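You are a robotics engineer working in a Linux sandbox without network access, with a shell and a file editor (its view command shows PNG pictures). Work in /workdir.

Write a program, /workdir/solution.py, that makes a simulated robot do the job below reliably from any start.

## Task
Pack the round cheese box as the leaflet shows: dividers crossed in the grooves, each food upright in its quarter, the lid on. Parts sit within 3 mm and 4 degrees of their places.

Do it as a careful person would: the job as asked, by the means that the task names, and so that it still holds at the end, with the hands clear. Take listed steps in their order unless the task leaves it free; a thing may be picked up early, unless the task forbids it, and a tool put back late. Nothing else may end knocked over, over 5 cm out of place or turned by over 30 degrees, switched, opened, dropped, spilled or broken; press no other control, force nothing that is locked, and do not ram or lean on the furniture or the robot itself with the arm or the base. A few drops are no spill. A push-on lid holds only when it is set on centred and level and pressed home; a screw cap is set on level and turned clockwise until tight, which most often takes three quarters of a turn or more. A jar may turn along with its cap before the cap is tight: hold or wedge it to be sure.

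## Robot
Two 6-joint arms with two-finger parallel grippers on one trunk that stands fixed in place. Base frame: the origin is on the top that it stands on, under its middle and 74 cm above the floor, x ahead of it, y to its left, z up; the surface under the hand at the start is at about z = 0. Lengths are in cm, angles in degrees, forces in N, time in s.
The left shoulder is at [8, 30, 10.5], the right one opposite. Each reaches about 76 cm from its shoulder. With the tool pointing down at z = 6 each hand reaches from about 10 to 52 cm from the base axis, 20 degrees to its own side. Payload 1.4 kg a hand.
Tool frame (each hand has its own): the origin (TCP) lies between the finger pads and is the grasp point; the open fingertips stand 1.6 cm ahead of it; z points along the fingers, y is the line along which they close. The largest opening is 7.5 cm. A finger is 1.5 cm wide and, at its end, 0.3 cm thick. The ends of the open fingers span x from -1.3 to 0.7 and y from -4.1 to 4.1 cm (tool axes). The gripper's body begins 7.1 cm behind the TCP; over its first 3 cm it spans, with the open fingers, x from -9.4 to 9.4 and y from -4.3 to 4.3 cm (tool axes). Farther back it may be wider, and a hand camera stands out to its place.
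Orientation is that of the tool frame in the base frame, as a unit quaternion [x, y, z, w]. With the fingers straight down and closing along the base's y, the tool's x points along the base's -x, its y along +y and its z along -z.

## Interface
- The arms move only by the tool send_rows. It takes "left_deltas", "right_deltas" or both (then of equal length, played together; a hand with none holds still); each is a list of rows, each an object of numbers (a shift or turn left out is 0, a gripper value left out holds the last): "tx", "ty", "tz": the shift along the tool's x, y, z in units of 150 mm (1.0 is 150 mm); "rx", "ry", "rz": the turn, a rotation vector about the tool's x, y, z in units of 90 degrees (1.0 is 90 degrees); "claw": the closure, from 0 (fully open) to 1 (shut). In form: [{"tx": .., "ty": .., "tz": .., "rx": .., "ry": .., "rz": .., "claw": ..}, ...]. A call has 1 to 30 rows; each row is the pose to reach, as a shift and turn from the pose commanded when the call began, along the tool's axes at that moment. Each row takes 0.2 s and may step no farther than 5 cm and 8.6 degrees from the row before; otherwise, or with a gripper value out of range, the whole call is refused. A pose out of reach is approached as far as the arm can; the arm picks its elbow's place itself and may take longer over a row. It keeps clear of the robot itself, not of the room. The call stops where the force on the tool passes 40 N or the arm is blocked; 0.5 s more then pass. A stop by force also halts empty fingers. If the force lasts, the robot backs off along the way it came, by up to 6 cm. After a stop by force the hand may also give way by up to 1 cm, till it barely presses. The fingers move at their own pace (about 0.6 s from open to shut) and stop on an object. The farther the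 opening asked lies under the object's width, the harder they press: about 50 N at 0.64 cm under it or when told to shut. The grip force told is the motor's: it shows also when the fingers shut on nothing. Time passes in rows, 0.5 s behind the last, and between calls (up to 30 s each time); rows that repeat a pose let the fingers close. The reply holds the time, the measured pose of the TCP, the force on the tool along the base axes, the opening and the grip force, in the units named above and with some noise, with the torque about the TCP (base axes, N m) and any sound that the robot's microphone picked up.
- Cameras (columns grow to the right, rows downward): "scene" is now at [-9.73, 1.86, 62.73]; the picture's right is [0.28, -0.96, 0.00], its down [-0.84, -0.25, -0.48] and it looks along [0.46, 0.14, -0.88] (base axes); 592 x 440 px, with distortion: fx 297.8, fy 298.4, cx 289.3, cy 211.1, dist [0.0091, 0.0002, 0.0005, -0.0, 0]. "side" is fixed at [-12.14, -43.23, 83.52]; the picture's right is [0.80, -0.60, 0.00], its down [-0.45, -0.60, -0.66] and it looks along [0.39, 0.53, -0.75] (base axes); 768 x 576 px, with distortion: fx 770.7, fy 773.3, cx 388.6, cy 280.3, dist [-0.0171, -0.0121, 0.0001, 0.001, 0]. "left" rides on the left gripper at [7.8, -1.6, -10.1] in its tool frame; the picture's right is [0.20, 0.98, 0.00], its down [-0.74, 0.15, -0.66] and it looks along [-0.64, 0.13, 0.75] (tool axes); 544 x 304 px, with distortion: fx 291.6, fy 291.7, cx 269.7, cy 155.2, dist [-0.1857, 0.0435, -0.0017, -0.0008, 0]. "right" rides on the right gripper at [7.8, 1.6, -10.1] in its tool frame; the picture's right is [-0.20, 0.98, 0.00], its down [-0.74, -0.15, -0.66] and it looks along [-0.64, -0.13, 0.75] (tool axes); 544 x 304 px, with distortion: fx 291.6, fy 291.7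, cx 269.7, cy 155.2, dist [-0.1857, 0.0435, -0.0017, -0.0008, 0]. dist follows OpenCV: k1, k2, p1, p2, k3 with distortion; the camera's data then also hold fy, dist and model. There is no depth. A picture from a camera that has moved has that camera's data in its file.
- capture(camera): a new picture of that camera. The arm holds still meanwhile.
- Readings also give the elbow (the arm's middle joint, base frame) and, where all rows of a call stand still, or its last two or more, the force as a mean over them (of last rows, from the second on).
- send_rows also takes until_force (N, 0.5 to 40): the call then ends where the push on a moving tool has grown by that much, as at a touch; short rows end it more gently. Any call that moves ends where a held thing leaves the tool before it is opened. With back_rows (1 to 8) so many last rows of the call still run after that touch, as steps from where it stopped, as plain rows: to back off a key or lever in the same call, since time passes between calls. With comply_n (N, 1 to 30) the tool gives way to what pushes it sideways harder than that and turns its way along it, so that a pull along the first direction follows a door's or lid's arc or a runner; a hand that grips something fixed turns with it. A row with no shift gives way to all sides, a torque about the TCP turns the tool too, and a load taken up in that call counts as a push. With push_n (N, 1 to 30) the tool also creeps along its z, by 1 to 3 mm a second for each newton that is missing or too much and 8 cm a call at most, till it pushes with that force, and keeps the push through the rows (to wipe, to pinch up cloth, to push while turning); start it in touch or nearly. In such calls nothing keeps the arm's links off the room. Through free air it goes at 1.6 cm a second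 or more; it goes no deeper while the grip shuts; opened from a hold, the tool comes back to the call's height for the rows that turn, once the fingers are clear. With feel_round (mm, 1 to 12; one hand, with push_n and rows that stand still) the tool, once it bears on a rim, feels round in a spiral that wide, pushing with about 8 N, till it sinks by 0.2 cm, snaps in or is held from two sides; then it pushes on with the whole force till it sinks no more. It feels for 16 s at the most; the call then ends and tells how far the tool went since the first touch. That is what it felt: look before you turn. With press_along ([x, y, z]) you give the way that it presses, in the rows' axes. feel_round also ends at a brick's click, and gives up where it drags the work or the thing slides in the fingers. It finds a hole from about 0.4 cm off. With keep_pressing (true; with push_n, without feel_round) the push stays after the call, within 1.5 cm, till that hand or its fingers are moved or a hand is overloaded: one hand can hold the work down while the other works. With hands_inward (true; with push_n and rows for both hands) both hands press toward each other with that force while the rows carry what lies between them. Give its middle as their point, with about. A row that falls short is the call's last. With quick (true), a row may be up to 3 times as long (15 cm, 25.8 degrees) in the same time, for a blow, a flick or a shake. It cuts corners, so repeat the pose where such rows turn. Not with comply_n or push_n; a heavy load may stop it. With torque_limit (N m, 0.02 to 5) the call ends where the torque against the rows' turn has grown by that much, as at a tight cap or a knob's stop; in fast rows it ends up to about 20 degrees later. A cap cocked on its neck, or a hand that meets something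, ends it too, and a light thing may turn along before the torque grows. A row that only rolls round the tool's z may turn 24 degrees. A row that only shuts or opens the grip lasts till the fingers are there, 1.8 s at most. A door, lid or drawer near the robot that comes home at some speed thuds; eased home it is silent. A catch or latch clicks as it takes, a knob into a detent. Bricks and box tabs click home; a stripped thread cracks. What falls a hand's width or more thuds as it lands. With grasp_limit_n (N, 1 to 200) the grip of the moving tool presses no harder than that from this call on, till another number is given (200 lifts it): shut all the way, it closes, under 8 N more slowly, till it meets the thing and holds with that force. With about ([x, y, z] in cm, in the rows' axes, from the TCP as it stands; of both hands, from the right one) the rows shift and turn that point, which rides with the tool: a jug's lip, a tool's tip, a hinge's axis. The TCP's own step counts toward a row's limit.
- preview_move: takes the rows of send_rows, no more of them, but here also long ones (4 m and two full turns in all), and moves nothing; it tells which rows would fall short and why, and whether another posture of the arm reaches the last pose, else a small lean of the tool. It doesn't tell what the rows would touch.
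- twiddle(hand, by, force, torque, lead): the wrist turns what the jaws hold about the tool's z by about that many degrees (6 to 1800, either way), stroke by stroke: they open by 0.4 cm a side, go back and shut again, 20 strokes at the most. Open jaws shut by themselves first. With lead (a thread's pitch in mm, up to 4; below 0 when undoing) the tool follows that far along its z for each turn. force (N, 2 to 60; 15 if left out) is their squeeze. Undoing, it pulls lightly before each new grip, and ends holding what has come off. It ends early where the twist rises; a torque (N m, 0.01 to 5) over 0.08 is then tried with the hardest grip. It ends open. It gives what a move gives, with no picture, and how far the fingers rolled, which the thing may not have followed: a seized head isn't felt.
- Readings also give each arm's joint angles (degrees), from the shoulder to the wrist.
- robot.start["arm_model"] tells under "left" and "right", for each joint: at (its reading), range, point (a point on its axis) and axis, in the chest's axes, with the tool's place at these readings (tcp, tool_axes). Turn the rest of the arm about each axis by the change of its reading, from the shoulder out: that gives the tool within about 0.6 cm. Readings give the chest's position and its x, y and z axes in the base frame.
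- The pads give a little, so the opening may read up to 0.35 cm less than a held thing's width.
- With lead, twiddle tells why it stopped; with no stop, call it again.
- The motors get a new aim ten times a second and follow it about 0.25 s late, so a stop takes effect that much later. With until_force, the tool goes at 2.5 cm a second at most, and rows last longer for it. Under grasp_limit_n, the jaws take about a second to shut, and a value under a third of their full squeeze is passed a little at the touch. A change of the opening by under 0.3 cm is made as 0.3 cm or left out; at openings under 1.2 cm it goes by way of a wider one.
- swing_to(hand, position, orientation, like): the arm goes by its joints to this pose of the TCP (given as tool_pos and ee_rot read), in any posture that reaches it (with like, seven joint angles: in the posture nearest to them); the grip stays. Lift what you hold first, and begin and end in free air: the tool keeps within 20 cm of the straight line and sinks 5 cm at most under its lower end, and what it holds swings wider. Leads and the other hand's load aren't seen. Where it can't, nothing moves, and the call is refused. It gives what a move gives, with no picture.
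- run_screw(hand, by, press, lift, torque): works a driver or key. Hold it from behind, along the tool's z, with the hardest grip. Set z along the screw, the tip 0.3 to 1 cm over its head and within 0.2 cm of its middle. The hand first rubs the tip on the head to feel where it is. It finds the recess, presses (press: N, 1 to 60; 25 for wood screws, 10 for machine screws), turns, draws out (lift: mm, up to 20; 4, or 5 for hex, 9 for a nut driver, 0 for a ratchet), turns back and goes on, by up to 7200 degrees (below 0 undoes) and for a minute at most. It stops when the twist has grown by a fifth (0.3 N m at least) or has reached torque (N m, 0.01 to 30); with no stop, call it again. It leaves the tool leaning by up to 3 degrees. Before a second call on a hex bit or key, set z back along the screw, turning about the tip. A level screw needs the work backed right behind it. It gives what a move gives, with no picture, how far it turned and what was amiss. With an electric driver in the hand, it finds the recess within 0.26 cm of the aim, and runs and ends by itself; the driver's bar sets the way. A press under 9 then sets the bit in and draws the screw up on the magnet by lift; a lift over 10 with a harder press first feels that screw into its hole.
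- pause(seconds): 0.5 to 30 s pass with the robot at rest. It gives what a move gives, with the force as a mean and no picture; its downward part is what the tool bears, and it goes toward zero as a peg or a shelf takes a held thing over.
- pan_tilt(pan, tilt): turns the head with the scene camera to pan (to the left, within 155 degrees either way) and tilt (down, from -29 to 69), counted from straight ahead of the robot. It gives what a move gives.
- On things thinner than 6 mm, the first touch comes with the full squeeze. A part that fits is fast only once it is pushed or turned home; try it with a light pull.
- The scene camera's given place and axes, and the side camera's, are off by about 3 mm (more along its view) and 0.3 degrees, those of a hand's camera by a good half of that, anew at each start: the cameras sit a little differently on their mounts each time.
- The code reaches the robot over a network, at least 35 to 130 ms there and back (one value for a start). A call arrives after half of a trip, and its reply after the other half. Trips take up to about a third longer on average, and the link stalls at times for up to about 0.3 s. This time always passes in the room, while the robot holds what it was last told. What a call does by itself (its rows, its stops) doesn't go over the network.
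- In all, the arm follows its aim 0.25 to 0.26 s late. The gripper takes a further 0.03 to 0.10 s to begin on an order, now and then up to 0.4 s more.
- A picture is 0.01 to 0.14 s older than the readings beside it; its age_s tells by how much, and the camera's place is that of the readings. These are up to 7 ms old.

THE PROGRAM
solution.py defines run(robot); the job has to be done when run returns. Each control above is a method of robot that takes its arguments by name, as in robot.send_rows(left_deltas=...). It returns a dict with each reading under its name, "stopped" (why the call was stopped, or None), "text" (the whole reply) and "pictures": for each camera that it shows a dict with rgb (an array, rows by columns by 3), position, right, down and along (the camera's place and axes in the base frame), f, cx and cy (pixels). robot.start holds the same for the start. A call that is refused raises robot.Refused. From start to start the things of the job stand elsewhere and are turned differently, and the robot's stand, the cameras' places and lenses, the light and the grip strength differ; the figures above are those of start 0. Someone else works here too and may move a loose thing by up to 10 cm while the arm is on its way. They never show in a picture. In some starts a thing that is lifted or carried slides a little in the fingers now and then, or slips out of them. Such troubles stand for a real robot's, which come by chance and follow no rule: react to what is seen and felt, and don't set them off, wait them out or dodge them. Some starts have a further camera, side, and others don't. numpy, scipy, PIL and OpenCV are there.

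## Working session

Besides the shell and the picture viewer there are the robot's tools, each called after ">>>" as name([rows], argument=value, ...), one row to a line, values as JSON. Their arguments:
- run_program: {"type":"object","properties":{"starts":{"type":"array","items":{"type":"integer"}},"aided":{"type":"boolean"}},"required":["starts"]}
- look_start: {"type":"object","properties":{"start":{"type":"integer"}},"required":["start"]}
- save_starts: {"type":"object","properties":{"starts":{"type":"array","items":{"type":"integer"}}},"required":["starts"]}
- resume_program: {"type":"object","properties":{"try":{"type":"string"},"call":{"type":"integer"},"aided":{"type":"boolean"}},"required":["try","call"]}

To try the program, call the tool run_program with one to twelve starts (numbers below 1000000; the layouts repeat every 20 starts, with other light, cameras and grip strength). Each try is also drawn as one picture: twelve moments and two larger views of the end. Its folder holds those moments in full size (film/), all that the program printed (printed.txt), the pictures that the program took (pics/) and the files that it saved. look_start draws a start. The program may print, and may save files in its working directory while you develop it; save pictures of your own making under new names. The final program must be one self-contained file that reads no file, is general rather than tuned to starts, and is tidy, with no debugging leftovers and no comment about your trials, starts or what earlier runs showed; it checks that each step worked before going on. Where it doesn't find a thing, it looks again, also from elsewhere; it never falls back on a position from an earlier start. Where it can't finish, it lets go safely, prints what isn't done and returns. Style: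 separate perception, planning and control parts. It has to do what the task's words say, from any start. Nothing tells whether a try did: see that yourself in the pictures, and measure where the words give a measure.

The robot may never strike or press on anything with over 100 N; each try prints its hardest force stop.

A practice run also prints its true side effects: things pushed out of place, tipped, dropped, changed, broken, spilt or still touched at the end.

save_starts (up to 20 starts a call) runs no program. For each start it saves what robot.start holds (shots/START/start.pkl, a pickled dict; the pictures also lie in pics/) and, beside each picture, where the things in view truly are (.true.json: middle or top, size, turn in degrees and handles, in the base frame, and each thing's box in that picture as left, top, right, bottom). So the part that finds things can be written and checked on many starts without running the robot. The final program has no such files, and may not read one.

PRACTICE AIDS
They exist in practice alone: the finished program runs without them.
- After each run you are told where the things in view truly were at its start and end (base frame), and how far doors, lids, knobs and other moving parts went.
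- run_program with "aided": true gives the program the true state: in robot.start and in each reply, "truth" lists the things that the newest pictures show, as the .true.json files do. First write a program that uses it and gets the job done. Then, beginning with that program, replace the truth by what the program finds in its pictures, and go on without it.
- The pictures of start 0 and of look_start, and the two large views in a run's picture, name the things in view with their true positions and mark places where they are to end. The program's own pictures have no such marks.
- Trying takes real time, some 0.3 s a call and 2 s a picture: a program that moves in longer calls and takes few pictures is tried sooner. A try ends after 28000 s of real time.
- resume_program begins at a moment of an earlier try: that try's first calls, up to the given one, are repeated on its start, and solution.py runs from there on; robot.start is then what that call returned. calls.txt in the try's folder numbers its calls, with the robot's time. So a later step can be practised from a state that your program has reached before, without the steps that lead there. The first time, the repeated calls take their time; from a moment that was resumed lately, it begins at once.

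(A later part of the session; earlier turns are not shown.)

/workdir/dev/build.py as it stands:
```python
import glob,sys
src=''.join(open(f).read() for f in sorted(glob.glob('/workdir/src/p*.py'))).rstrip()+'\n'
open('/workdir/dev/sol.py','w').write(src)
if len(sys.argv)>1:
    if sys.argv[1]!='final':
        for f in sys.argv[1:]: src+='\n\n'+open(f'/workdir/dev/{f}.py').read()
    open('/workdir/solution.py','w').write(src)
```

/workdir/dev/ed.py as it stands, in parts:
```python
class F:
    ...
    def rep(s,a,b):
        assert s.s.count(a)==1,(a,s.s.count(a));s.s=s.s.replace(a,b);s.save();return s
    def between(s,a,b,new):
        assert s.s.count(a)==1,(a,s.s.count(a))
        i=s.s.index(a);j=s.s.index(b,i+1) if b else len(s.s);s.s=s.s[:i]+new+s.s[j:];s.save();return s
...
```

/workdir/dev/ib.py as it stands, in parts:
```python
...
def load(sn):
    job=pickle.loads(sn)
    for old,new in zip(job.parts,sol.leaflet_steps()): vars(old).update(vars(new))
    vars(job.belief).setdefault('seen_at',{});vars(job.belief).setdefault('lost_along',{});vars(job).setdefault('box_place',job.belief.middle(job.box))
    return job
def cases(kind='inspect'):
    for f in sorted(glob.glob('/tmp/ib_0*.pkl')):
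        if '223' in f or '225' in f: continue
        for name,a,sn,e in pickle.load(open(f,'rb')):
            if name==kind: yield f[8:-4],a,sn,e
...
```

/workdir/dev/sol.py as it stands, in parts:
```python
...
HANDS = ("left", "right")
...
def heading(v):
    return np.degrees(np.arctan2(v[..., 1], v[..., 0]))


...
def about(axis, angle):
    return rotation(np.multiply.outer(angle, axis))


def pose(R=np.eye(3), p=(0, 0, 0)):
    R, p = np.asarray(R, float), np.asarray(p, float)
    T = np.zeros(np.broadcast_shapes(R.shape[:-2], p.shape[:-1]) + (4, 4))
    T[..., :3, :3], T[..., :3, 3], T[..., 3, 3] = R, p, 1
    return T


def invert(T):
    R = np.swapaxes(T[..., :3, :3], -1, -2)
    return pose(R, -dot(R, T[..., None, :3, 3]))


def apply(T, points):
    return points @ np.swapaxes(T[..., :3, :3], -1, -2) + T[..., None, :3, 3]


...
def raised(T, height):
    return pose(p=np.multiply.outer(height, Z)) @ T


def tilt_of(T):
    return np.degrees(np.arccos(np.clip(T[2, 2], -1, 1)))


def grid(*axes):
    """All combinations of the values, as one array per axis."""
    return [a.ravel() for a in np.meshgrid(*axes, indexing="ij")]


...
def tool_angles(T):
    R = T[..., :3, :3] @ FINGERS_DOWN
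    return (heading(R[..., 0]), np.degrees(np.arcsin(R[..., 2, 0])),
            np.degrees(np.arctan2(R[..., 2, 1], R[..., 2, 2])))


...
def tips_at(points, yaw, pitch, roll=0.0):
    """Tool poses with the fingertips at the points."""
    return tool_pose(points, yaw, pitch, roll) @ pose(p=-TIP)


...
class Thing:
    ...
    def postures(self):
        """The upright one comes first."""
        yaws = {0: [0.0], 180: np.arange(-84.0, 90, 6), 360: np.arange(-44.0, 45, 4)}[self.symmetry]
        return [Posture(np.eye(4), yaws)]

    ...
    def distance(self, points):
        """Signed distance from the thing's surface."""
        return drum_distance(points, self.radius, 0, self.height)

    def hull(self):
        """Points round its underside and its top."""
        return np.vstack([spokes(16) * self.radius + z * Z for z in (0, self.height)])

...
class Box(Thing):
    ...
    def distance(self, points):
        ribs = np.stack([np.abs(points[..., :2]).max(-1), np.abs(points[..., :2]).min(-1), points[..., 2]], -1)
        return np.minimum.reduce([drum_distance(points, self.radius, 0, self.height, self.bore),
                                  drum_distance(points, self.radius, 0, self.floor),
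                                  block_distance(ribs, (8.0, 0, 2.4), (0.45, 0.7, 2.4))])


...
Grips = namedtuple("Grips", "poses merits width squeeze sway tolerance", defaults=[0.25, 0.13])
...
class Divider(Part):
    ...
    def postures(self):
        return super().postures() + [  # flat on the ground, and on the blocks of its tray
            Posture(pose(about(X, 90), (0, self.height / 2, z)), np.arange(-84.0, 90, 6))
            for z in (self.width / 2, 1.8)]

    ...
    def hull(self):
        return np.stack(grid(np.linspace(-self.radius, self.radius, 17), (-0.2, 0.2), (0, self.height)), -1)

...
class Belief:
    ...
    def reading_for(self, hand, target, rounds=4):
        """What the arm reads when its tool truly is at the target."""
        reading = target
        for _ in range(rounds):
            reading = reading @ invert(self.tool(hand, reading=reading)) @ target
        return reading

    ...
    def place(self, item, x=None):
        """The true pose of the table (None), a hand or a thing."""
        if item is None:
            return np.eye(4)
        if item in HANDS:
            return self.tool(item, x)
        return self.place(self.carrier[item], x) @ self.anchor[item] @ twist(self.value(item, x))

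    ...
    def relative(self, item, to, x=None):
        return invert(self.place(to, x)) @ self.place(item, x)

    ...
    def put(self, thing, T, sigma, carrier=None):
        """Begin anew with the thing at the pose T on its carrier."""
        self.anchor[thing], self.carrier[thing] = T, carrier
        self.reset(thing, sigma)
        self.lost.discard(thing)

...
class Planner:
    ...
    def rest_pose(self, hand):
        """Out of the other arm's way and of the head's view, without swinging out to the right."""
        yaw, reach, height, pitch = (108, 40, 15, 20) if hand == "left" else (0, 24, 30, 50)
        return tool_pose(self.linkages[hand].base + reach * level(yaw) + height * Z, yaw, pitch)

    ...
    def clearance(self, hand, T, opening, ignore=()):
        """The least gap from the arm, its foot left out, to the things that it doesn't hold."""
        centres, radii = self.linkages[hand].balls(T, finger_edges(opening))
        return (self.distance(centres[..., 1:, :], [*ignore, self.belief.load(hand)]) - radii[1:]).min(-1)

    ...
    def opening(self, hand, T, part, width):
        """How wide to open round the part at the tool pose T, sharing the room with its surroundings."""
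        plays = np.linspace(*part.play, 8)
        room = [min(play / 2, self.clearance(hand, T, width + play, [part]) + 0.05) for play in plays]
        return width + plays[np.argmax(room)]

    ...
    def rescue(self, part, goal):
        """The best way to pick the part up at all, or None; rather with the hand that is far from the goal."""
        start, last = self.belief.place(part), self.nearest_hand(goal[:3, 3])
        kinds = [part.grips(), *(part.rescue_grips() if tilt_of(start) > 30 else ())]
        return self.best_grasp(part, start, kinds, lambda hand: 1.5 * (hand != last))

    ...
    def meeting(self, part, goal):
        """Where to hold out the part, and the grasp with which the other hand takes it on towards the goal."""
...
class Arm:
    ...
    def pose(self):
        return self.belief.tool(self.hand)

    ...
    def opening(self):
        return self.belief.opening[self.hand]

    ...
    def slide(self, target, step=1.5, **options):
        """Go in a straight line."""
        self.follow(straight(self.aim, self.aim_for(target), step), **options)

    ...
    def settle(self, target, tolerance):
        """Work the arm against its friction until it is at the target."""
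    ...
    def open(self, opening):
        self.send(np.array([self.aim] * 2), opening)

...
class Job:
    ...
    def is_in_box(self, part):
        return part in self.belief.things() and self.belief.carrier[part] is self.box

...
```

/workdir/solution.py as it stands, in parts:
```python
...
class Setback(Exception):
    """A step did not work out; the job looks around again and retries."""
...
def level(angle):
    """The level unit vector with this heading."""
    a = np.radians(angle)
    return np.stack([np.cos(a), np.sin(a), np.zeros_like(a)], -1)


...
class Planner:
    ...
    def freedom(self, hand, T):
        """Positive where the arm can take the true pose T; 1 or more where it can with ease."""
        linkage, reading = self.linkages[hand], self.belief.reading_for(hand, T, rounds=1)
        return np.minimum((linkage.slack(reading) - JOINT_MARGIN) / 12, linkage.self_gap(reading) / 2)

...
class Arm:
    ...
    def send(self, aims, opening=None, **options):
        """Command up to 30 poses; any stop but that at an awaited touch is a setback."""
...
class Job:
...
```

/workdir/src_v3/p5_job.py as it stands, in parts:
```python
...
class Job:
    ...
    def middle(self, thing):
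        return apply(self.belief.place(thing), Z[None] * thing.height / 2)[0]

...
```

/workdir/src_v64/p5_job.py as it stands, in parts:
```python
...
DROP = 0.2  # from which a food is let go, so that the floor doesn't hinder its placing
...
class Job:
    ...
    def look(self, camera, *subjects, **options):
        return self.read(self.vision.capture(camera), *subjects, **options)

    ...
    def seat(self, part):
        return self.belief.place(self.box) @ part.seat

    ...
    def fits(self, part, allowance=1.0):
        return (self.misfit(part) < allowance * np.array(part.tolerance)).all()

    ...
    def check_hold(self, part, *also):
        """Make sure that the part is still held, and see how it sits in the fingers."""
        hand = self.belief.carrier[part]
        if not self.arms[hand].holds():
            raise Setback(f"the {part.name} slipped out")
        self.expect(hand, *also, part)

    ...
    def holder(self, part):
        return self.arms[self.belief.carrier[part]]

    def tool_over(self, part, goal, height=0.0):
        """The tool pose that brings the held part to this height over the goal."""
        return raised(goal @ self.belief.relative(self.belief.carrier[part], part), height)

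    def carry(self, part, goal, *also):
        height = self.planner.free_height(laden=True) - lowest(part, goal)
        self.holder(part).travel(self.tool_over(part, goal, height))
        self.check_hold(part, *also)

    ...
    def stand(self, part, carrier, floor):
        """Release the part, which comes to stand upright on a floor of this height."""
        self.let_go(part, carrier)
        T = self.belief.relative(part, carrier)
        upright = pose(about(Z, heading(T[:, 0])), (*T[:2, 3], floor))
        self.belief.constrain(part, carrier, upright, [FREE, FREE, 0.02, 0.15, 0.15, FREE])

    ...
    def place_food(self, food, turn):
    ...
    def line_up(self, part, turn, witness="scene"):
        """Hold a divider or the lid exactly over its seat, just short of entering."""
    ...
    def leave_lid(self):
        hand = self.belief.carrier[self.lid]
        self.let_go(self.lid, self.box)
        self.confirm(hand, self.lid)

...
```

```bash
cd /workdir/dev; cat > ib2.py <<'E'
from ib import *
R=pickle.load(open('/tmp/ibres_now.pkl','rb'));idx=collections.Counter();S=collections.defaultdict(list)
for f in sorted(glob.glob('/tmp/ib_0*.pkl')):
    if '223' in f or '225' in f: continue
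    C=pickle.load(open(f,'rb'));prev=None
    for name,a,sn,e in C:
        if name=='place_food': prev=(a,sn,e);continue
        job=load(sn);food=[g for g in job.foods if job.is_in_box(g)][-1];r,est,t=R[food.name][idx[food.name]];idx[food.name]+=1
        if not prev or prev[0]!=food.name: continue
        h=[k for n,k,o in prev[2] if n=='send_rows'][-1];hand='left' if 'left_deltas' in h else 'right'
        T=job.belief.relative(hand,job.box);yaw,pitch,_=tool_angles(T);M=about(Z,yaw)[:2,:2]
        S[food.name,hand].append(np.r_[est@M,t@M,pitch,yaw])
for k,v in sorted(S.items()):
    v=np.array(v);print(k,len(v),'est',v[:,:2].mean(0).round(3),v[:,:2].std(0).round(3),'true',v[:,2:4].mean(0).round(3),v[:,2:4].std(0).round(3),'pitch %.0f'%v[:,4].mean(),'yaw',np.percentile(v[:,5],[10,50,90]).round())
E
python ib2.py
```

```text
('cheddar', 'left') 24 est [-0.051 -0.005] [0.067 0.043] true [-0.028 -0.013] [0.083 0.067] pitch 19 yaw [45. 45. 82.]
('cheddar', 'right') 12 est [0.002 0.016] [0.104 0.049] true [0.011 0.026] [0.119 0.057] pitch 28 yaw [ 97.  97. 104.]
('crackers', 'left') 34 est [-0.022 -0.017] [0.049 0.045] true [-0.026 -0.03 ] [0.076 0.087] pitch 16 yaw [-11. 135. 135.]
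('goat cheese', 'left') 21 est [-0.06   0.062] [0.059 0.07 ] true [-0.017  0.071] [0.075 0.1  ] pitch 23 yaw [44. 45. 45.]
('goat cheese', 'right') 22 est [-0.014  0.008] [0.111 0.059] true [-0.041 -0.022] [0.129 0.073] pitch 28 yaw [172. 173. 173.]
('jar', 'left') 8 est [-0.011 -0.025] [0.096 0.048] true [-0.016 -0.042] [0.093 0.08 ] pitch 22 yaw [-10. 135. 135.]
('jar', 'right') 26 est [0.021 0.003] [0.052 0.05 ] true [0.035 0.027] [0.068 0.044] pitch 21 yaw [135. 135. 135.]
```

```bash
cd /workdir/dev; cat x11.py; python - <<'E'
from ed import F
F(2).rep('''        middle, axis = part.middle(T), T[..., :3, 2]
        ways = (middle[:, None] - self.belief.lost_along[part]) * (1, 1, 0)
''','''        middle, axis = part.middle(T), T[..., :3, 2]
        ways = (middle[:, None] - self.belief.lost_along.get(part, self.belief.middle(part))) * (1, 1, 0)
''')
F(5).between('    def place_food(self, food, turn):','    def line_up(','''    def place_food(self, food, turn):
        arm, above = self.holder(food), Box.height - 0.2
        self.carry(food, self.seat(food) @ turn, self.box)
        arm.slide(self.tool_over(food, self.seat(food) @ turn, above))
        arm.settle(self.tool_over(food, self.seat(food) @ turn, above), 0.15)
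        self.check_hold(food, self.box)
        self.set_food(food, turn)

    def set_food(self, food, turn):
        """Stand the held food on its seat, from over its quarter or from within it."""
        arm = self.holder(food)
        arm.slide(self.tool_over(food, self.seat(food) @ turn, 0.6), 1.0)
        self.look(arm.hand, self.box)
        arm.settle(self.tool_over(food, self.seat(food) @ turn, DROP), 0.06)
        self.stand(food, self.box, Box.floor)
        self.look(arm.hand, self.box, food)

''').rep('''                return self.leave_lid()
''','''                return self.leave_lid()
            if part in self.foods and self.fits(part, 3):
                return self.set_food(part, pose(about(Z, heading(belief.relative(part, self.box)[:, 0]))))
''').rep('''            except (Setback, np.linalg.LinAlgError) as setback:
''','''            except (Setback, ArithmeticError, LookupError, ValueError) as setback:
''')
F(1).rep('''        """Across its middle, from the side or from below, which leaves its top free."""
        pitch = np.arange(120.0, 286, 5)
        poses = tips_at(self.height / 2 * Z, 0, pitch) @ pose(p=0.8 * Z)
        return [Grips(poses, -np.abs(pitch - 210) / 200, 2 * self.radius, self.squeeze)]
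''','''        """Across its middle, which leaves its top free; or, where there is no room for that, by its two ends."""
        pitch = np.arange(120.0, 286, 5)
        poses = tips_at(self.height / 2 * Z, 0, pitch) @ pose(p=0.8 * Z)
        side, shift = grid((-90, 90), (-0.6, 0.0, 0.6, 1.2))
        ends = pose(about(X, side), self.height / 2 * Z) @ tips_at(np.outer(shift, X) + (self.radius - 1.5) * Z, 0, 0)
        return [Grips(poses, -np.abs(pitch - 210) / 200, 2 * self.radius, self.squeeze),
                Grips(ends, -3 - np.abs(shift) / 2, self.height, self.squeeze)]
''')
E
python build.py; grep -n "no hand could" -B12 ../runs/027_start178/dev.txt | head -40 | cut -c1-200; grep -n "    def " ../src/p5_job.py | wc -l
```

```text
# sabotage: drop foods (mostly toppling) and the lid
def _drop(arm,part):
    B=arm.belief;_L('SABOTAGE',_sn(part),_v(B.middle(part)),_v(B.place(part)[:3,2]))
    arm.open(arm.span+.7);arm.send(arm.aim[None]);arm.send(np.array([arm.aim]*4),0)
    raise Setback('the held thing left the tool (sabotage)')
def _plan(J):
    if not hasattr(J,'_todo'):
        J._rnd=r=np.random.default_rng(int(abs(J.belief.reading['left'][0,3])*1000))
        L=J.foods+[J.lid];J._todo={L[k]:(r.choice(['tilt','tilt','tilt','carry']) if k<4 else 'carry') for k in r.permutation(5)[:3]}
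    return J._todo
_li=Job.lift
def _li2(J,hand):
    _li(J,hand);B=J.belief;part=B.load(hand);arm=J.arms[hand]
    if part and _plan(J).get(part)=='tilt':
        del J._todo[part];r=J._rnd
        for _ in range(200):
            T=arm.pose;mid=B.middle(part);T=pose(p=mid+r.normal(0,(1.5,1.5,0)))@pose(about(level(r.uniform(0,360)),r.uniform(55,80)))@pose(p=-mid)@T
            if J.planner.freedom(hand,T)>.3 and J.planner.clearance(hand,T,5)>1: arm.slide(T);break
        _drop(arm,part)
Job.lift=_li2
_tr=Arm.travel
def _tr2(self,target,**o):
    J=_Dev.job;part=self.belief.load(self.hand)
    if part and _plan(J).get(part)=='carry':
        del J._todo[part];aims=self.planner.route(self.hand,self.aim,self.aim_for(target),2.6)
        self.follow(aims[:max(1,int(len(aims)*J._rnd.uniform(.1,1)))]);_drop(self,part)
    return _tr(self,target,**o)
Arm.travel=_tr2
866-     PIC 110 left #315
867-     > travel [22.86 20.45 15.11]y-60.4 p11.4 r0.0
868-      #316 t690 l 15 rows  0.0 rd [22.77 19.63 15.42]y-60.4 p14.9 r2.0 F [1 -0 1] w 7.5 0.0  
869-     PIC 111 left #317
870-       LOCATE jar [27.20 15.19 2.50][0.11 0.99 0.02] 1.50
871-       obs jar ok n70 q0.77 c0.86 off [-0.23 0.03 0.02] [-0.6 0.0 -0.0] est [2.68 -4.35 2.67] tilt89.0 err [-0.04 -0.02 0.09] tilt90
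872-       obs jar ok n70 q0.77 c0.86 off [-0.23 0.03 0.02] [-0.6 0.0 -0.0] est [2.68 -4.35 2.67] tilt89.0 err [-0.04 -0.02 0.09] tilt90
873-       ADOPT jar [27.18 15.17 2.65][0.10 0.99 0.02] est [2.68 -4.35 2.67] tilt89.0 err [-0.04 -0.02 0.09] tilt90
874-     > travel [22.61 16.06 9.24]y-15.0 p25.0 r0.0
875-      #318 t701 l 13 rows  0.0 rd [22.33 14.93 9.83]y-14.1 p28.4 r-2.0 F [1 -2 0] w 7.5 0.1  
876-     PIC 112 left #319
877-       obs jar ok n42 q0.98 cnan off [0.01 0.01 -0.08] [0.1 0.6 -0.0] est [2.75 -4.30 2.60] tilt89.6 err [0.03 0.04 0.03] tilt90
878:    SETBACK no hand could get at the jar
--
901-     PIC 117 left #331
902-     > travel [23.20 20.33 14.58]y-60.1 p11.4 r0.0
903-      #332 t741 l 15 rows  0.0 rd [23.16 19.63 14.86]y-60.4 p15.0 r1.8 F [1 -1 1] w 7.5 0.1  
904-     PIC 118 left #333
905-       LOCATE jar [27.19 15.14 2.58][0.11 0.99 0.04] 1.50
906-       obs jar ok n73 q0.82 c0.87 off [-0.15 0.14 0.13] [-0.1 0.8 0.0] est [2.66 -4.36 2.69] tilt88.4 err [-0.06 -0.02 0.11] tilt90
907-       obs jar ok n73 q0.82 c0.87 off [-0.15 0.14 0.13] [-0.1 0.8 0.0] est [2.66 -4.36 2.69] tilt88.4 err [-0.06 -0.02 0.11] tilt90
908-       ADOPT jar [27.18 15.20 2.67][0.10 0.99 0.03] est [2.66 -4.36 2.69] tilt88.4 err [-0.06 -0.02 0.11] tilt90
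909-     > travel [22.60 16.09 9.26]y-14.9 p25.0 r0.0
910-      #334 t751 l 13 rows  0.0 rd [22.31 15.05 9.85]y-14.0 p28.5 r-2.1 F [1 -1 3] w 7.5 0.0  
911-     PIC 119 left #335
912-       obs jar ok n44 q0.88 cnan off [0.02 -0.13 -0.12] [0.6 1.0 -0.0] est [2.76 -4.27 2.59] tilt89.5 err [0.04 0.06 0.01] tilt90
913:    SETBACK no hand could get at the jar
--
936-     PIC 124 left #347
937-     > travel [23.22 20.33 14.56]y-60.0 p11.4 r0.0
938-      #348 t790 l 15 rows  0.0 rd [23.21 19.51 14.91]y-60.3 p15.1 r1.7 F [0 -1 1] w 7.5 0.1  
939-     PIC 125 left #349
940-       LOCATE jar [27.14 15.16 2.49][0.06 1.00 0.01] 1.50
941-       obs jar ok n73 q0.84 c0.84 off [-0.19 0.10 0.06] [2.7 -0.1 0.0] est [2.71 -4.33 2.62] tilt89.1 err [-0.01 0.01 0.05] tilt90
942-       obs jar ok n73 q0.84 c0.84 off [-0.19 0.10 0.06] [2.7 -0.1 0.0] est [2.71 -4.33 2.62] tilt89.1 err [-0.01 0.01 0.05] tilt90
943-       ADOPT jar [27.20 15.15 2.60][0.10 0.99 0.01] est [2.71 -4.33 2.62] tilt89.1 err [-0.01 0.01 0.05] tilt90
944-     > travel [23.20 17.56 9.20]y-35.0 p25.0 r0.0
945-      #350 t799 l 9 rows  0.0 rd [23.11 16.68 9.91]y-35.2 p28.9 r0.2 F [2 -0 1] w 7.5 0.1  
946-     PIC 126 left #351
947-       obs jar ok n41 q0.90 c0.76 off [-0.05 0.07 -0.02] [-0.1 0.2 0.0] est [2.76 -4.32 2.60] tilt89.4 err [0.03 0.02 0.03] tilt90
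56
```

```bash
cd /workdir/dev; export OMP_NUM_THREADS=1; cat > qb.py <<'E'
"lying foods in quarters: is there a rescue grip, and a meeting?"
from ib import *
import time
r=np.random.default_rng(int(sys.argv[1]));C=[(a,b,sn) for a,b,sn,e in cases('place_food') if b=='jar'];res=collections.Counter()
for k in range(int(sys.argv[2])):
    run,_,sn=C[r.integers(len(C))];job=load(sn);B=job.belief;P=job.planner
    B.put(job.foods[3],job.foods[3].seat,np.full(6,.01),job.box)
    f=job.foods[r.integers(4)]
    for h in HANDS: B.reading[h]=P.rest_pose(h)
    while True:
        T=B.place(job.box)@pose(about(Z,r.uniform(0,360)),f.seat[:3,3]+np.r_[r.uniform(-1.5,2,2)*np.sign(f.seat[:2,3]),0])@f.postures()[1].pose
        pts=apply(T,f.hull());pts[:,2]=np.maximum(pts[:,2],1.5)
        if -0.05<B.distance(pts,[f]).min()<.25: break
    B.put(f,T,np.full(6,.01));g=P.rescue(f,job.seat(f))
    kind=None if g is None else 'ends' if g.kind.width==f.height else 'middle';m=''
    if g:
        H=T@g.turn@g.grip;m='gap %.2f tilt %.0f'%(P.clearance(g.hand,H,g.kind.width+f.play[0],[f]),180-tilt_of(H))
        B.reading[g.hand]=B.reading_for(g.hand,raised(H,8));B.put(f,invert(g.grip),np.full(6,.01),g.hand);B.opening[g.hand]=g.kind.width
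        try: o,t=P.meeting(f,job.seat(f));m+=' meet %s %s'%(t.hand,np.round(tool_angles(t.grip)));res['meet']+=1
        except Setback: m+=' NO MEETING'
    res[kind]+=1;print(run[4:],f.name,kind,g and g.hand,m,flush=True)
print(res)
E
time python qb.py 0 30
```

```text
start250 goat cheese ends right gap -0.09 tilt 38 meet left [ 0. 25.  0.]
start245 crackers ends left gap 0.18 tilt 52 meet right [ 0. 35.  0.]
start230 crackers ends right gap 0.20 tilt 30 meet left [ 0. 10.  0.]
start232 cheddar ends right gap 0.35 tilt 45 meet left [ 0. 10.  0.]
start252 crackers ends left gap -0.07 tilt 0 meet right [ 0. 10.  0.]
start247 goat cheese ends left gap 0.29 tilt 15 meet right [ 0. 20.  0.]
start234 jar middle left gap 0.08 tilt 17 meet right [  0.   0. -90.]
start227 goat cheese ends left gap 0.50 tilt 15 meet right [ 0. 10.  0.]
start231 cheddar ends right gap 0.54 tilt 15 meet left [ 0. 10.  0.]
start247 jar ends left gap 0.05 tilt 30 meet right [ 0. 10.  0.]
start224 crackers None None 
start239 jar None None 
start231 jar ends right gap 0.18 tilt 22 meet left [ 0. 20.  0.]
start245 crackers ends right gap -0.07 tilt 37 meet left [ 0. 15.  0.]
start232 crackers ends left gap 0.26 tilt 22 meet right [ 0. 25.  0.]
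start246 jar ends left gap -0.04 tilt 15 meet right [ 0. 20.  0.]
start232 jar None None 
start246 cheddar ends left gap 0.54 tilt 7 meet right [ 0. 30.  0.]
start241 cheddar ends right gap -0.09 tilt 37 meet left [ 0. 15.  0.]
start228 crackers middle left gap 0.03 tilt 36 meet right [ 0. 30.  0.]
start233 jar ends left gap 0.00 tilt 38 meet right [ 0. 30.  0.]
start249 goat cheese ends right gap 0.13 tilt 30 meet left [ 0. 10.  0.]
start248 crackers None None 
start228 crackers ends right gap 0.50 tilt 30 meet left [ 0. 10.  0.]
start252 cheddar ends right gap 0.14 tilt 52 meet left [ 0. 10.  0.]
start250 crackers ends left gap 0.46 tilt 8 meet right [ 0. 35.  0.]
start251 goat cheese ends left gap 0.24 tilt 7 meet right [ 0. 35.  0.]
start224 goat cheese None None 
start229 goat cheese None None 
start251 crackers ends left gap 0.27 tilt 0 meet right [ 0. 40.  0.]
Counter({'meet': 24, 'ends': 22, None: 6, 'middle': 2})
real	1m19.695s
user	1m8.008s
sys	0m10.469s
```

```bash
cd /workdir/dev; cat > x12.py <<'E'
# sabotage: drop foods over the box (toppling or at random), and misplace others
def _drop(arm,part):
    B=arm.belief;_L('SABOTAGE',_sn(part),_v(B.middle(part)),_v(B.place(part)[:3,2]))
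    arm.open(arm.span+.7);arm.send(arm.aim[None]);arm.send(np.array([arm.aim]*4),0)
    raise Setback('the held thing left the tool (sabotage)')
def _plan(J):
    if not hasattr(J,'_todo'):
        J._rnd=r=np.random.default_rng(int(abs(J.belief.reading['left'][0,3])*1000))
        J._todo=dict(zip([J.foods[k] for k in r.permutation(4)],['tilt','over','off','off']))
    return J._todo
_ca=Job.carry
def _ca2(J,part,goal,*also):
    _ca(J,part,goal,*also);B=J.belief;arm=J.holder(part);hand=arm.hand;what=_plan(J).get(part) if also else None
    if what in ('tilt','over'):
        del J._todo[part];r=J._rnd
        for _ in range(400):
            T=arm.pose;mid=B.middle(part)
            if what=='tilt': T=pose(p=mid+r.normal(0,(.4,.4,0))-1.5*Z)@pose(about(level(r.uniform(0,360)),r.uniform(55,80)))@pose(p=-mid)@T
            else: T=pose(p=level(r.uniform(0,360))*r.uniform(1.2,3.5))@T
            if J.planner.freedom(hand,T)>.3 and J.planner.clearance(hand,T,5)>.6: arm.slide(T);break
        _drop(arm,part)
Job.carry=_ca2
_sf=Job.set_food
def _sf2(J,food,turn):
    if _plan(J).get(food)=='off':
        del J._todo[food];turn=pose(p=level(J._rnd.uniform(0,360))*J._rnd.uniform(.25,.5))@turn;_L('MISPLACED',_sn(food))
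    _sf(J,food,turn)
Job.set_food=_sf2
E
python build.py harness x12
```

```text
(no output)
```

>>> run_program(starts=[160,161,162,163,164,165,166,169], aided=true)

```text
start 160: the program ran to its end; ended at 891 s after 376 calls; force stops 0; side effects: none; picture: runs/038_start160/film.png
truly, at the start (base frame, cm): round cheese box middle [28.3, 14.6, 2.8], turned -62.0 degrees; notched divider middle [35.5, -11.7, 2.6], turned -90.0 degrees; notched divider middle [40.0, -11.7, 2.6], turned -90.0 degrees; waxed cheddar truckle middle [19.3, -16.6, 2.3], turned -90.0 degrees; cracker stack middle [19.3, -6.6, 2.5], turned -90.0 degrees; herb goat cheese middle [28.0, -16.6, 2.2], turned -90.0 degrees; fig chutney jar middle [28.0, -6.6, 2.6], turned -90.0 degrees; round box lid middle [29.3, 42.5, 2.4], turned -91.0 degrees; lid tray middle [29.3, 42.5, 0.6], turned -91.0 degrees; picnic cheese box leaflet middle [56.8, 14.6, 13.3], turned -93.0 degrees; picnic tray middle [28.8, -11.6, 1.0], turned -90.0 degrees
truly, at the end (base frame, cm): round cheese box middle [7.9, 67.5, 2.8], turned -35.0 degrees; notched divider middle [7.9, 67.4, 2.7], turned -35.0 degrees; notched divider middle [7.9, 67.4, 2.7], turned -125.0 degrees; waxed cheddar truckle middle [13.2, 70.3, 2.4], turned -132.0 degrees; cracker stack middle [19.4, -6.6, 2.5], turned -90.0 degrees; herb goat cheese middle [28.0, -16.6, 2.2], turned -90.0 degrees; fig chutney jar middle [28.0, -6.6, 2.6], turned -90.0 degrees; round box lid middle [29.3, 42.5, 2.4], turned -91.0 degrees; green napkin middle [17.9, 84.6, 2.0], its own corners [[8.5, 80.9, 0.1], [13.8, 91.7, 0.1], [15.7, 88.2, 2.9], [27.3, 74.1, 0.1]], 25% lying open; picnic tray middle [28.9, -11.6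, 1.0], turned -90.0 degrees
Setback: the held thing left the tool (sabotage)
Setback: the box is not where it was expected
Setback: not to be seen: box
Setback: not to be seen: box
Setback: not to be seen: box
Setback: not to be seen: box
Setback: not to be seen: box
Setback: not to be seen: box
Setback: not to be seen: box
Setback: not to be seen: box
Setback: not to be seen: box
Setback: not to be seen: box
Setback: not to be seen: box
Setback: not to be seen: box
Not done: divider with its notch up, divider with its notch down, cheddar, crackers, goat cheese, jar, lid
A 0.00/0.00/0.0 B 0.00/0.00/0.0 t891 cpu265 pics199 calls376

start 161: the program ran to its end; ended at 1016 s after 364 calls; force stops 0; side effects: none; picture: runs/038_start161/film.png
truly, at the start (base frame, cm): round cheese box middle [31.4, 9.9, 2.8], turned -83.0 degrees; notched divider middle [39.0, -14.5, 2.6], turned -74.0 degrees; notched divider middle [43.3, -13.3, 2.6], turned -74.0 degrees; waxed cheddar truckle middle [24.9, -23.9, 2.3], turned -74.0 degrees; cracker stack middle [22.1, -14.3, 2.5], turned -74.0 degrees; herb goat cheese middle [33.2, -21.4, 2.2], turned -74.0 degrees; fig chutney jar middle [30.4, -11.8, 2.6], turned -74.0 degrees; round box lid middle [34.7, 37.0, 2.4], turned -89.0 degrees; lid tray middle [34.7, 37.0, 0.6], turned -89.0 degrees; picnic tray middle [32.6, -16.4, 1.0], turned -74.0 degrees; picnic cheese box leaflet middle [61.4, 10.8, 13.3], turned -93.0 degrees
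truly, at the end (base frame, cm): round cheese box middle [33.2, 11.6, 2.8], turned -87.0 degrees; notched divider middle [33.2, 11.6, 2.7], turned -87.0 degrees; notched divider middle [33.1, 11.6, 2.7], turned 3.0 degrees; waxed cheddar truckle middle [38.6, 8.6, 2.7], turned -118.0 degrees; cracker stack middle [22.1, -14.3, 2.5], turned -74.0 degrees; herb goat cheese middle [33.2, -21.4, 2.2], turned -74.0 degrees; fig chutney jar middle [30.4, -11.8, 2.6], turned -74.0 degrees; round box lid middle [34.7, 37.0, 2.4], turned -89.0 degrees; picnic tray middle [32.6, -16.4, 1.0], turned -74.0 degrees; green napkin middle [22.9, 79.6, 2.0], its own corners [[13.5, 75.9, 0.1], [18.8, 86.7, 0.1], [20.7, 83.2, 2.9], [32.3, 69.1, 0.1]], 25% lying open
Setback: the held thing left the tool (sabotage)
Setback: the fingers did not get hold of the cheddar
Setback: the fingers did not get hold of the cheddar
Setback: the fingers did not get hold of the cheddar
Setback: no hand could get at the cheddar
Setback: no hand could get at the cheddar
Setback: no hand could get at the cheddar
Setback: no hand could get at the cheddar
Setback: the fingers did not get hold of the cheddar
Setback: no hand could get at the cheddar
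Setback: the cheddar has been moved
Setback: the cheddar has been moved
Setback: the fingers did not get hold of the cheddar
Setback: the box has been moved
Not done: cheddar, crackers, goat cheese, jar, lid
A 0.00/-0.00/0.0 B 0.00/0.00/0.0 t1012 cpu255 pics142 calls364

start 162: the program ran to its end; ended at 951 s after 402 calls; force stops 0; side effects: none; picture: runs/038_start162/film.png
truly, at the start (base frame, cm): round cheese box middle [27.7, 15.6, 2.8], turned -87.0 degrees; notched divider middle [35.5, -12.6, 2.6], turned -89.0 degrees; notched divider middle [40.0, -12.5, 2.6], turned -89.0 degrees; waxed cheddar truckle middle [19.4, -17.8, 2.3], turned -89.0 degrees; cracker stack middle [19.3, -7.8, 2.5], turned -89.0 degrees; herb goat cheese middle [28.1, -17.7, 2.2], turned -89.0 degrees; fig chutney jar middle [28.0, -7.7, 2.6], turned -89.0 degrees; round box lid middle [28.6, 40.5, 2.4], turned -93.0 degrees; lid tray middle [28.6, 40.5, 0.6], turned -93.0 degrees; picnic cheese box leaflet middle [54.8, 13.1, 13.3], turned -91.0 degrees; picnic tray middle [28.8, -12.6, 1.0], turned -89.0 degrees
truly, at the end (base frame, cm): round cheese box middle [-4.7, 67.2, 2.8], turned -10.0 degrees; notched divider middle [-4.9, 67.2, 2.7], turned -10.0 degrees; notched divider middle [-11.2, 68.0, 5.8], turned 100.0 degrees; waxed cheddar truckle middle [-9.3, 70.7, 2.4], turned 74.0 degrees; cracker stack middle [19.3, -7.8, 2.5], turned -89.0 degrees; herb goat cheese middle [28.1, -17.7, 2.2], turned -89.0 degrees; fig chutney jar middle [28.0, -7.7, 2.6], turned -89.0 degrees; round box lid middle [28.6, 40.5, 2.4], turned -93.0 degrees; green napkin middle [17.9, 84.6, 2.0], its own corners [[8.5, 80.9, 0.1], [13.8, 91.7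, 0.1], [15.7, 88.2, 2.9], [27.3, 74.1, 0.1]], 25% lying open; picnic tray middle [28.8, -12.6, 1.0], turned -89.0 degrees
Setback: the box is not where it was expected
Setback: not to be seen: box
Setback: not to be seen: box
Setback: not to be seen: box
Setback: not to be seen: box
Setback: not to be seen: box
Setback: not to be seen: box
Setback: not to be seen: box
Setback: not to be seen: box
Setback: not to be seen: box
Setback: not to be seen: box
Setback: not to be seen: box
Setback: not to be seen: box
Setback: not to be seen: box
Not done: divider with its notch up, divider with its notch down, cheddar, crackers, goat cheese, jar, lid
A 0.00/-0.00/0.0 B 0.00/0.00/0.0 ch 0.34/0.00/0.0 t951 cpu277 pics213 calls402

start 163: the program ran to its end; ended at 649 s after 292 calls; force stops 0; side effects: none; picture: runs/038_start163/film.png
truly, at the start (base frame, cm): round cheese box middle [30.7, 10.2, 2.8], turned -94.0 degrees; notched divider middle [39.7, -17.1, 2.6], turned -91.0 degrees; notched divider middle [44.2, -17.2, 2.6], turned -91.0 degrees; waxed cheddar truckle middle [23.4, -21.8, 2.3], turned -91.0 degrees; cracker stack middle [23.6, -11.8, 2.5], turned -91.0 degrees; herb goat cheese middle [32.1, -22.0, 2.2], turned -91.0 degrees; fig chutney jar middle [32.3, -12.0, 2.6], turned -91.0 degrees; round box lid middle [33.1, 34.8, 2.4], turned -88.0 degrees; lid tray middle [33.1, 34.8, 0.6], turned -88.0 degrees; picnic tray middle [33.0, -17.0, 1.0], turned -91.0 degrees; picnic cheese box leaflet middle [59.8, 11.6, 13.3], turned -90.0 degrees
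truly, at the end (base frame, cm): round cheese box middle [32.4, 7.6, 2.8], turned -100.0 degrees; notched divider middle [30.5, 14.3, 7.3], turned -43.0 degrees; notched divider middle [30.6, 14.3, 7.2], turned -138.0 degrees; waxed cheddar truckle middle [36.4, 3.3, 2.4], turned -80.0 degrees; cracker stack middle [37.8, 10.3, 2.6], turned 12.0 degrees; herb goat cheese middle [21.1, 14.1, 1.8], turned -128.0 degrees; fig chutney jar middle [32.3, -12.0, 2.6], turned -91.0 degrees; round box lid middle [33.1, 34.8, 2.4], turned -88.0 degrees; picnic tray middle [33.0, -17.0, 1.0], turned -91.0 degrees; green napkin middle [22.9, 79.6, 2.0], its own corners [[13.5, 75.9, 0.1], [18.8, 86.7, 0.1], [20.7, 83.2, 2.9], [32.3, 69.1, 0.1]], 25% lying open
Setback: the held thing left the tool (sabotage)
Setback: the goat cheese is not where it seemed to be
Setback: the fingers did not get hold of the goat cheese
Setback: the goat cheese can't be brought to its place
Setback: the goat cheese can't be brought to its place
Setback: the goat cheese can't be brought to its place
Setback: the goat cheese can't be brought to its place
Setback: the goat cheese can't be brought to its place
Setback: the goat cheese can't be brought to its place
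Setback: the goat cheese can't be brought to its place
Setback: the goat cheese can't be brought to its place
Setback: the goat cheese can't be brought to its place
Setback: the goat cheese can't be brought to its place
Setback: the goat cheese can't be brought to its place
Not done: goat cheese, jar, lid
A 0.00/-0.00/0.0 B 0.00/0.00/0.0 ch 0.34/0.00/0.0 ch 0.12/0.00/0.0 cr 0.32/0.01/0.0 cr 0.06/0.00/0.0 t648 cpu140 pics105 calls292

start 164: the program ran to its end; ended at 1020 s after 406 calls; force stops 0; side effects: none; picture: runs/038_start164/film.png
truly, at the start (base frame, cm): round cheese box middle [27.4, 16.6, 2.8], turned -97.0 degrees; notched divider middle [34.2, -12.2, 2.6], turned -93.0 degrees; notched divider middle [38.7, -12.4, 2.6], turned -93.0 degrees; waxed cheddar truckle middle [17.7, -16.4, 2.3], turned -93.0 degrees; cracker stack middle [18.2, -6.5, 2.5], turned -93.0 degrees; herb goat cheese middle [26.4, -16.9, 2.2], turned -93.0 degrees; fig chutney jar middle [26.9, -6.9, 2.6], turned -93.0 degrees; round box lid middle [28.0, 41.8, 2.4], turned -89.0 degrees; lid tray middle [28.0, 41.8, 0.6], turned -89.0 degrees; picnic cheese box leaflet middle [55.9, 14.3, 13.3], turned -92.0 degrees; picnic tray middle [27.5, -11.9, 1.0], turned -93.0 degrees
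truly, at the end (base frame, cm): round cheese box middle [30.8, 23.8, 2.8], turned -128.0 degrees; notched divider middle [30.8, 23.9, 2.7], turned -128.0 degrees; notched divider middle [30.7, 23.9, 2.7], turned -38.0 degrees; waxed cheddar truckle middle [29.4, 18.1, 2.4], turned -118.0 degrees; cracker stack middle [18.2, -6.5, 2.5], turned -93.0 degrees; herb goat cheese middle [26.4, -16.9, 2.2], turned -93.0 degrees; fig chutney jar middle [26.9, -6.9, 2.6], turned -93.0 degrees; round box lid middle [28.2, 43.3, 2.4], turned -87.0 degrees; green napkin middle [17.9, 84.6, 2.0], its own corners [[8.5, 80.9, 0.1], [13.8, 91.7, 0.1], [15.7, 88.2, 2.9], [27.3, 74.1, 0.1]], 25% lying open; picnic tray middle [27.4, -11.9, 1.0], turned -93.0 degrees; lid tray middle [28.3, 43.4, 0.6], turned -87.0 degrees
Setback: the held thing left the tool (sabotage)
Setback: no hand could get at the cheddar
Setback: the fingers did not get hold of the cheddar
Setback: the box has been moved
Setback: the fingers did not get hold of the cheddar
Setback: the cheddar slipped out
Setback: the box has been moved
Setback: the fingers did not get hold of the cheddar
Setback: the fingers did not get hold of the cheddar
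Setback: the box has been moved
Setback: the fingers did not get hold of the cheddar
Setback: no hand could get at the cheddar
Setback: no hand could get at the cheddar
Setback: no hand could get at the cheddar
Not done: cheddar, crackers, goat cheese, jar, lid
A 0.00/-0.00/0.0 B 0.00/0.00/0.0 t1020 cpu236 pics152 calls406

start 165: the program ran to its end; ended at 1120 s after 423 calls; force stops 0; side effects: none; picture: runs/038_start165/film.png
truly, at the start (base frame, cm): round cheese box middle [33.3, 9.4, 2.8], turned -100.0 degrees; notched divider middle [40.2, -14.5, 2.6], turned -85.0 degrees; notched divider middle [44.6, -14.1, 2.6], turned -85.0 degrees; waxed cheddar truckle middle [24.4, -20.8, 2.3], turned -85.0 degrees; cracker stack middle [23.6, -10.8, 2.5], turned -85.0 degrees; herb goat cheese middle [33.1, -20.1, 2.2], turned -85.0 degrees; fig chutney jar middle [32.3, -10.1, 2.6], turned -85.0 degrees; round box lid middle [33.3, 36.2, 2.4], turned -95.0 degrees; lid tray middle [33.3, 36.2, 0.6], turned -95.0 degrees; picnic tray middle [33.5, -15.0, 1.0], turned -85.0 degrees; picnic cheese box leaflet middle [61.9, 10.2, 13.3], turned -91.0 degrees
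truly, at the end (base frame, cm): round cheese box middle [33.4, 9.5, 2.8], turned -103.0 degrees; notched divider middle [33.4, 9.5, 2.7], turned -103.0 degrees; notched divider middle [31.5, 6.2, 5.3], turned 177.0 degrees; waxed cheddar truckle middle [36.1, 6.2, 2.4], turned -120.0 degrees; cracker stack middle [23.6, -10.8, 2.5], turned -85.0 degrees; herb goat cheese middle [33.1, -20.1, 2.2], turned -85.0 degrees; fig chutney jar middle [32.3, -10.1, 2.6], turned -85.0 degrees; round box lid middle [30.3, 35.7, 2.4], turned -95.0 degrees; green napkin middle [22.9, 79.6, 2.0], its own corners [[13.5, 75.9, 0.1], [18.8, 86.7, 0.1], [20.7, 83.2, 2.9], [32.3, 69.1, 0.1]], 25% lying open; picnic tray middle [33.5, -15.0, 1.0], turned -85.0 degrees
Setback: the held thing left the tool (sabotage)
Setback: the fingers did not get hold of the cheddar
Setback: the cheddar is not where it was expected
Setback: the cheddar is not where it was expected
Setback: the fingers did not get hold of the cheddar
Setback: not in its quarter: cheddar
Setback: not to be seen: cheddar
Setback: not to be seen: cheddar
Setback: not to be seen: cheddar
Setback: not to be seen: cheddar
Setback: not to be seen: cheddar
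Setback: not to be seen: cheddar
Setback: not to be seen: cheddar
Setback: not to be seen: cheddar
Not done: cheddar, crackers, goat cheese, jar, lid
A 0.00/0.00/0.0 B 0.00/-0.00/0.0 ch 1.06/0.01/0.0 t1120 cpu382 pics195 calls423

start 166: the program ran to its end; ended at 200 s after 85 calls; force stops 0; side effects: none; picture: runs/038_start166/film.png
truly, at the start (base frame, cm): round cheese box middle [30.4, 9.6, 2.8], turned -90.0 degrees; notched divider middle [39.9, -16.2, 2.6], turned -90.0 degrees; notched divider middle [44.4, -16.2, 2.6], turned -90.0 degrees; waxed cheddar truckle middle [23.7, -21.4, 2.3], turned -90.0 degrees; cracker stack middle [23.6, -11.4, 2.5], turned -90.0 degrees; herb goat cheese middle [32.4, -21.3, 2.2], turned -90.0 degrees; fig chutney jar middle [32.3, -11.3, 2.6], turned -90.0 degrees; round box lid middle [33.1, 34.3, 2.4], turned -84.0 degrees; lid tray middle [33.1, 34.3, 0.6], turned -84.0 degrees; picnic tray middle [33.2, -16.3, 1.0], turned -90.0 degrees; picnic cheese box leaflet middle [60.6, 10.1, 13.3], turned -93.0 degrees
truly, at the end (base frame, cm): round cheese box middle [30.3, 9.6, 2.8], turned -90.0 degrees; notched divider middle [30.4, 9.7, 2.7], turned -90.0 degrees; notched divider middle [30.4, 9.7, 2.7], turned -180.0 degrees; waxed cheddar truckle middle [23.7, -21.4, 2.3], turned -90.0 degrees; cracker stack middle [23.6, -11.4, 2.5], turned -90.0 degrees; herb goat cheese middle [32.4, -21.3, 2.2], turned -90.0 degrees; fig chutney jar middle [32.3, -11.3, 2.6], turned -90.0 degrees; round box lid middle [33.1, 34.3, 2.4], turned -84.0 degrees; lid tray middle [33.1, 34.3, 0.6], turned -84.0 degrees; picnic tray middle [33.2, -16.3, 1.0], turned -90.0 degrees
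Setback: there is no clear route for the left hand
Setback: there is no clear route for the left hand
Setback: there is no clear route for the left hand
Setback: there is no clear route for the left hand
Setback: there is no clear route for the left hand
Setback: there is no clear route for the left hand
Setback: there is no clear route for the left hand
Setback: there is no clear route for the left hand
Setback: there is no clear route for the left hand
Setback: there is no clear route for the left hand
Setback: there is no clear route for the left hand
Setback: there is no clear route for the left hand
Setback: there is no clear route for the left hand
Setback: there is no clear route for the left hand
Not done: cheddar, crackers, goat cheese, jar, lid
A 0.00/-0.00/0.0 t200 cpu50 pics35 calls85

start 169: the program ran to its end; ended at 926 s after 403 calls; force stops 0; side effects: none; picture: runs/038_start169/film.png
truly, at the start (base frame, cm): round cheese box middle [31.6, 11.7, 2.8], turned -99.0 degrees; notched divider middle [40.0, -18.6, 2.6], turned -99.0 degrees; notched divider middle [44.5, -19.2, 2.6], turned -99.0 degrees; waxed cheddar truckle middle [23.3, -21.1, 2.3], turned -99.0 degrees; cracker stack middle [24.7, -11.2, 2.5], turned -99.0 degrees; herb goat cheese middle [31.9, -22.4, 2.2], turned -99.0 degrees; fig chutney jar middle [33.3, -12.5, 2.6], turned -99.0 degrees; round box lid middle [33.9, 35.0, 2.4], turned -89.0 degrees; lid tray middle [33.9, 35.0, 0.6], turned -89.0 degrees; picnic tray middle [33.4, -17.6, 1.0], turned -99.0 degrees; picnic cheese box leaflet middle [59.1, 10.0, 13.3], turned -90.0 degrees
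truly, at the end (base frame, cm): round cheese box middle [32.4, -31.4, 3.6], turned -120.0 degrees; notched divider middle [32.3, -31.5, 3.5], turned -120.0 degrees; notched divider middle [33.3, -33.8, 5.9], turned -179.0 degrees; waxed cheddar truckle middle [31.8, -37.3, 2.6], turned -142.0 degrees; cracker stack middle [24.7, -11.2, 2.5], turned -99.0 degrees; herb goat cheese middle [30.1, -20.4, 2.2], turned -83.0 degrees; fig chutney jar middle [33.3, -12.5, 2.6], turned -99.0 degrees; round box lid middle [33.9, 35.0, 2.4], turned -89.0 degrees; picnic tray middle [33.4, -17.6, 1.0], turned -99.0 degrees; green napkin middle [22.9, 79.6, 2.0], its own corners [[13.5, 75.9, 0.1], [18.8, 86.7, 0.1], [20.7, 83.2, 2.9], [32.3, 69.1, 0.1]], 25% lying open
Setback: the box is not where it was expected
Setback: not to be seen: box
Setback: not to be seen: box
Setback: not to be seen: box
Setback: not to be seen: box
Setback: not to be seen: box
Setback: not to be seen: box
Setback: not to be seen: box
Setback: not to be seen: box
Setback: not to be seen: box
Setback: not to be seen: box
Setback: not to be seen: box
Setback: not to be seen: box
Setback: not to be seen: box
Not done: divider with its notch up, divider with its notch down, cheddar, crackers, goat cheese, jar, lid
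A 0.00/0.00/0.0 B 0.00/0.00/0.0 ch 0.42/0.00/0.0 t926 cpu278 pics213 calls403
```

```bash
cd /workdir; grep -n "no clear route" -B32 -m1 runs/038_start166/dev.txt | cut -c1-210; grep -n "no clear route" -A14 -m1 runs/038_start166/dev.txt | cut -c1-200
```

```text
215-      #73 t164 r 5 rows   rd [26.99 9.28 9.67]y3.3 p39.8 r-1.9 F [2 5 2] w 0.34 36.6  
216-     PIC 31 right #74
217-       obs box ok n231 q0.85 c0.67 off [-0.21 -0.19 0.17] [0.1 -0.0 -0.7] est [30.29 10.02 2.80] tilt0.0 yaw-89.5 TRUE [30.3 9.6 2.8] yaw-90.0
218-       obs B ok n43 q0.78 cnan off [0.13 0.00 -0.02] [-0.1 -0.2 -0.1] est [0.13 0.10 7.23] tilt0.1 yaw90.5 err [0.03 0.00 0.03] tilt179
219-     PIC 32 left #75
220-       obs box ok n297 q0.93 c0.93 off [0.12 0.07 -0.02] [-0.0 0.0 0.2] est [30.42 9.93 2.80] tilt0.0 yaw-89.4 TRUE [30.3 9.6 2.8] yaw-90.0
221-       obs B ok n82 q0.88 c0.79 off [0.03 -0.17 0.04] [-0.1 -0.5 -0.2] est [0.13 0.05 7.27] tilt0.2 yaw90.5 err [-0.07 -0.04 0.07] tilt179
222-     > settle [26.72 9.88 9.35]y0.4 p38.7 r0.3 0.07
223-      > slide [26.72 9.88 9.35]y0.4 p38.7 r0.3 1.0
224-       #76 t166 r 2 rows   rd [27.11 9.26 9.90]y2.6 p39.7 r-1.9 F [-2 -8 -2] w 0.34 36.0  
225-      > slide [26.72 9.88 9.35]y0.4 p38.7 r0.3 1.0
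226-       #77 t167 r 2 rows   rd [26.98 9.43 9.96]y3.0 p39.8 r-1.9 F [-1 -1 -1] w 0.34 36.9  
227-       settled [-0.00 -0.05 0.07] [0.0 -0.2 -0.1]
228-    > slide [26.72 9.88 7.85]y0.4 p38.7 r0.3 0.5
229-     #78 t169 r 7 rows   rd [26.98 9.40 8.40]y2.8 p39.6 r-1.6 F [1 1 1] w 0.34 36.1  
230-    PIC 33 right #79
231-      obs box ok n234 q0.85 c0.74 off [0.00 0.02 0.05] [0.0 -0.1 -0.3] est [30.43 9.93 2.80] tilt0.0 yaw-89.5 TRUE [30.3 9.6 2.8] yaw-90.0
232-      obs B ok n24 q0.91 cnan off [0.14 0.01 0.08] [-0.1 -0.6 -0.1] est [0.01 0.01 6.01] tilt0.3 yaw90.2 err [0.02 0.01 0.01] tilt180
233-    PIC 34 left #80
234-      obs box ok n291 q0.88 c0.92 off [0.07 0.05 -0.03] [-0.0 -0.1 0.1] est [30.42 9.94 2.80] tilt0.0 yaw-89.4 TRUE [30.3 9.6 2.8] yaw-90.0
235-      obs B ok n68 q0.72 c0.79 off [-0.01 -0.06 0.01] [-0.0 -0.4 -0.1] est [0.01 -0.01 6.03] tilt0.2 yaw90.2 err [0.02 -0.01 0.03] tilt180
236-   > push [26.72 9.90 4.53]y0.4 p38.6 r0.4 5
237-    #81 t174 r 13 rows {'until_force': 16}  rd [27.01 9.58 5.13]y2.6 p40.0 r-1.4 F [-0 2 5] w 0.34 36.1  
238-   PIC 35 right #82
239-     obs box ok n224 q0.87 c0.88 off [-0.07 -0.06 0.03] [-0.1 -0.1 0.1] est [30.42 9.94 2.80] tilt0.0 yaw-89.5 TRUE [30.3 9.6 2.8] yaw-90.0
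240-     obs B out of view
241-   > let_go B box
242-    > open 2.4
243-     #83 t176 r 2 rows  0.6799999999999999 rd [27.02 9.58 5.17]y2.6 p40.0 r-1.4 F [-0 2 1] w 2.42 0.1  
244-    > slide [26.74 9.94 8.64]y0.1 p39.1 r0.9
245-     #84 t178 r 7 rows   rd [27.09 9.48 9.08]y2.8 p39.8 r-1.8 F [-1 0 -3] w 2.42 0.0  
246-   > travel [-6.34 68.02 15.00]y108.0 p20.0 r0.0
247:    SETBACK there is no clear route for the left hand
247:    SETBACK there is no clear route for the left hand
248-> work
249- > withdraw
250- > survey
251-  > travel [-6.34 68.02 15.00]y108.0 p20.0 r0.0
252-   SETBACK there is no clear route for the left hand
253-> work
254- > withdraw
255- > survey
256-  > travel [-6.34 68.02 15.00]y108.0 p20.0 r0.0
257-   SETBACK there is no clear route for the left hand
258-> work
259- > withdraw
260- > survey
261-  > travel [-6.34 68.02 15.00]y108.0 p20.0 r0.0
```

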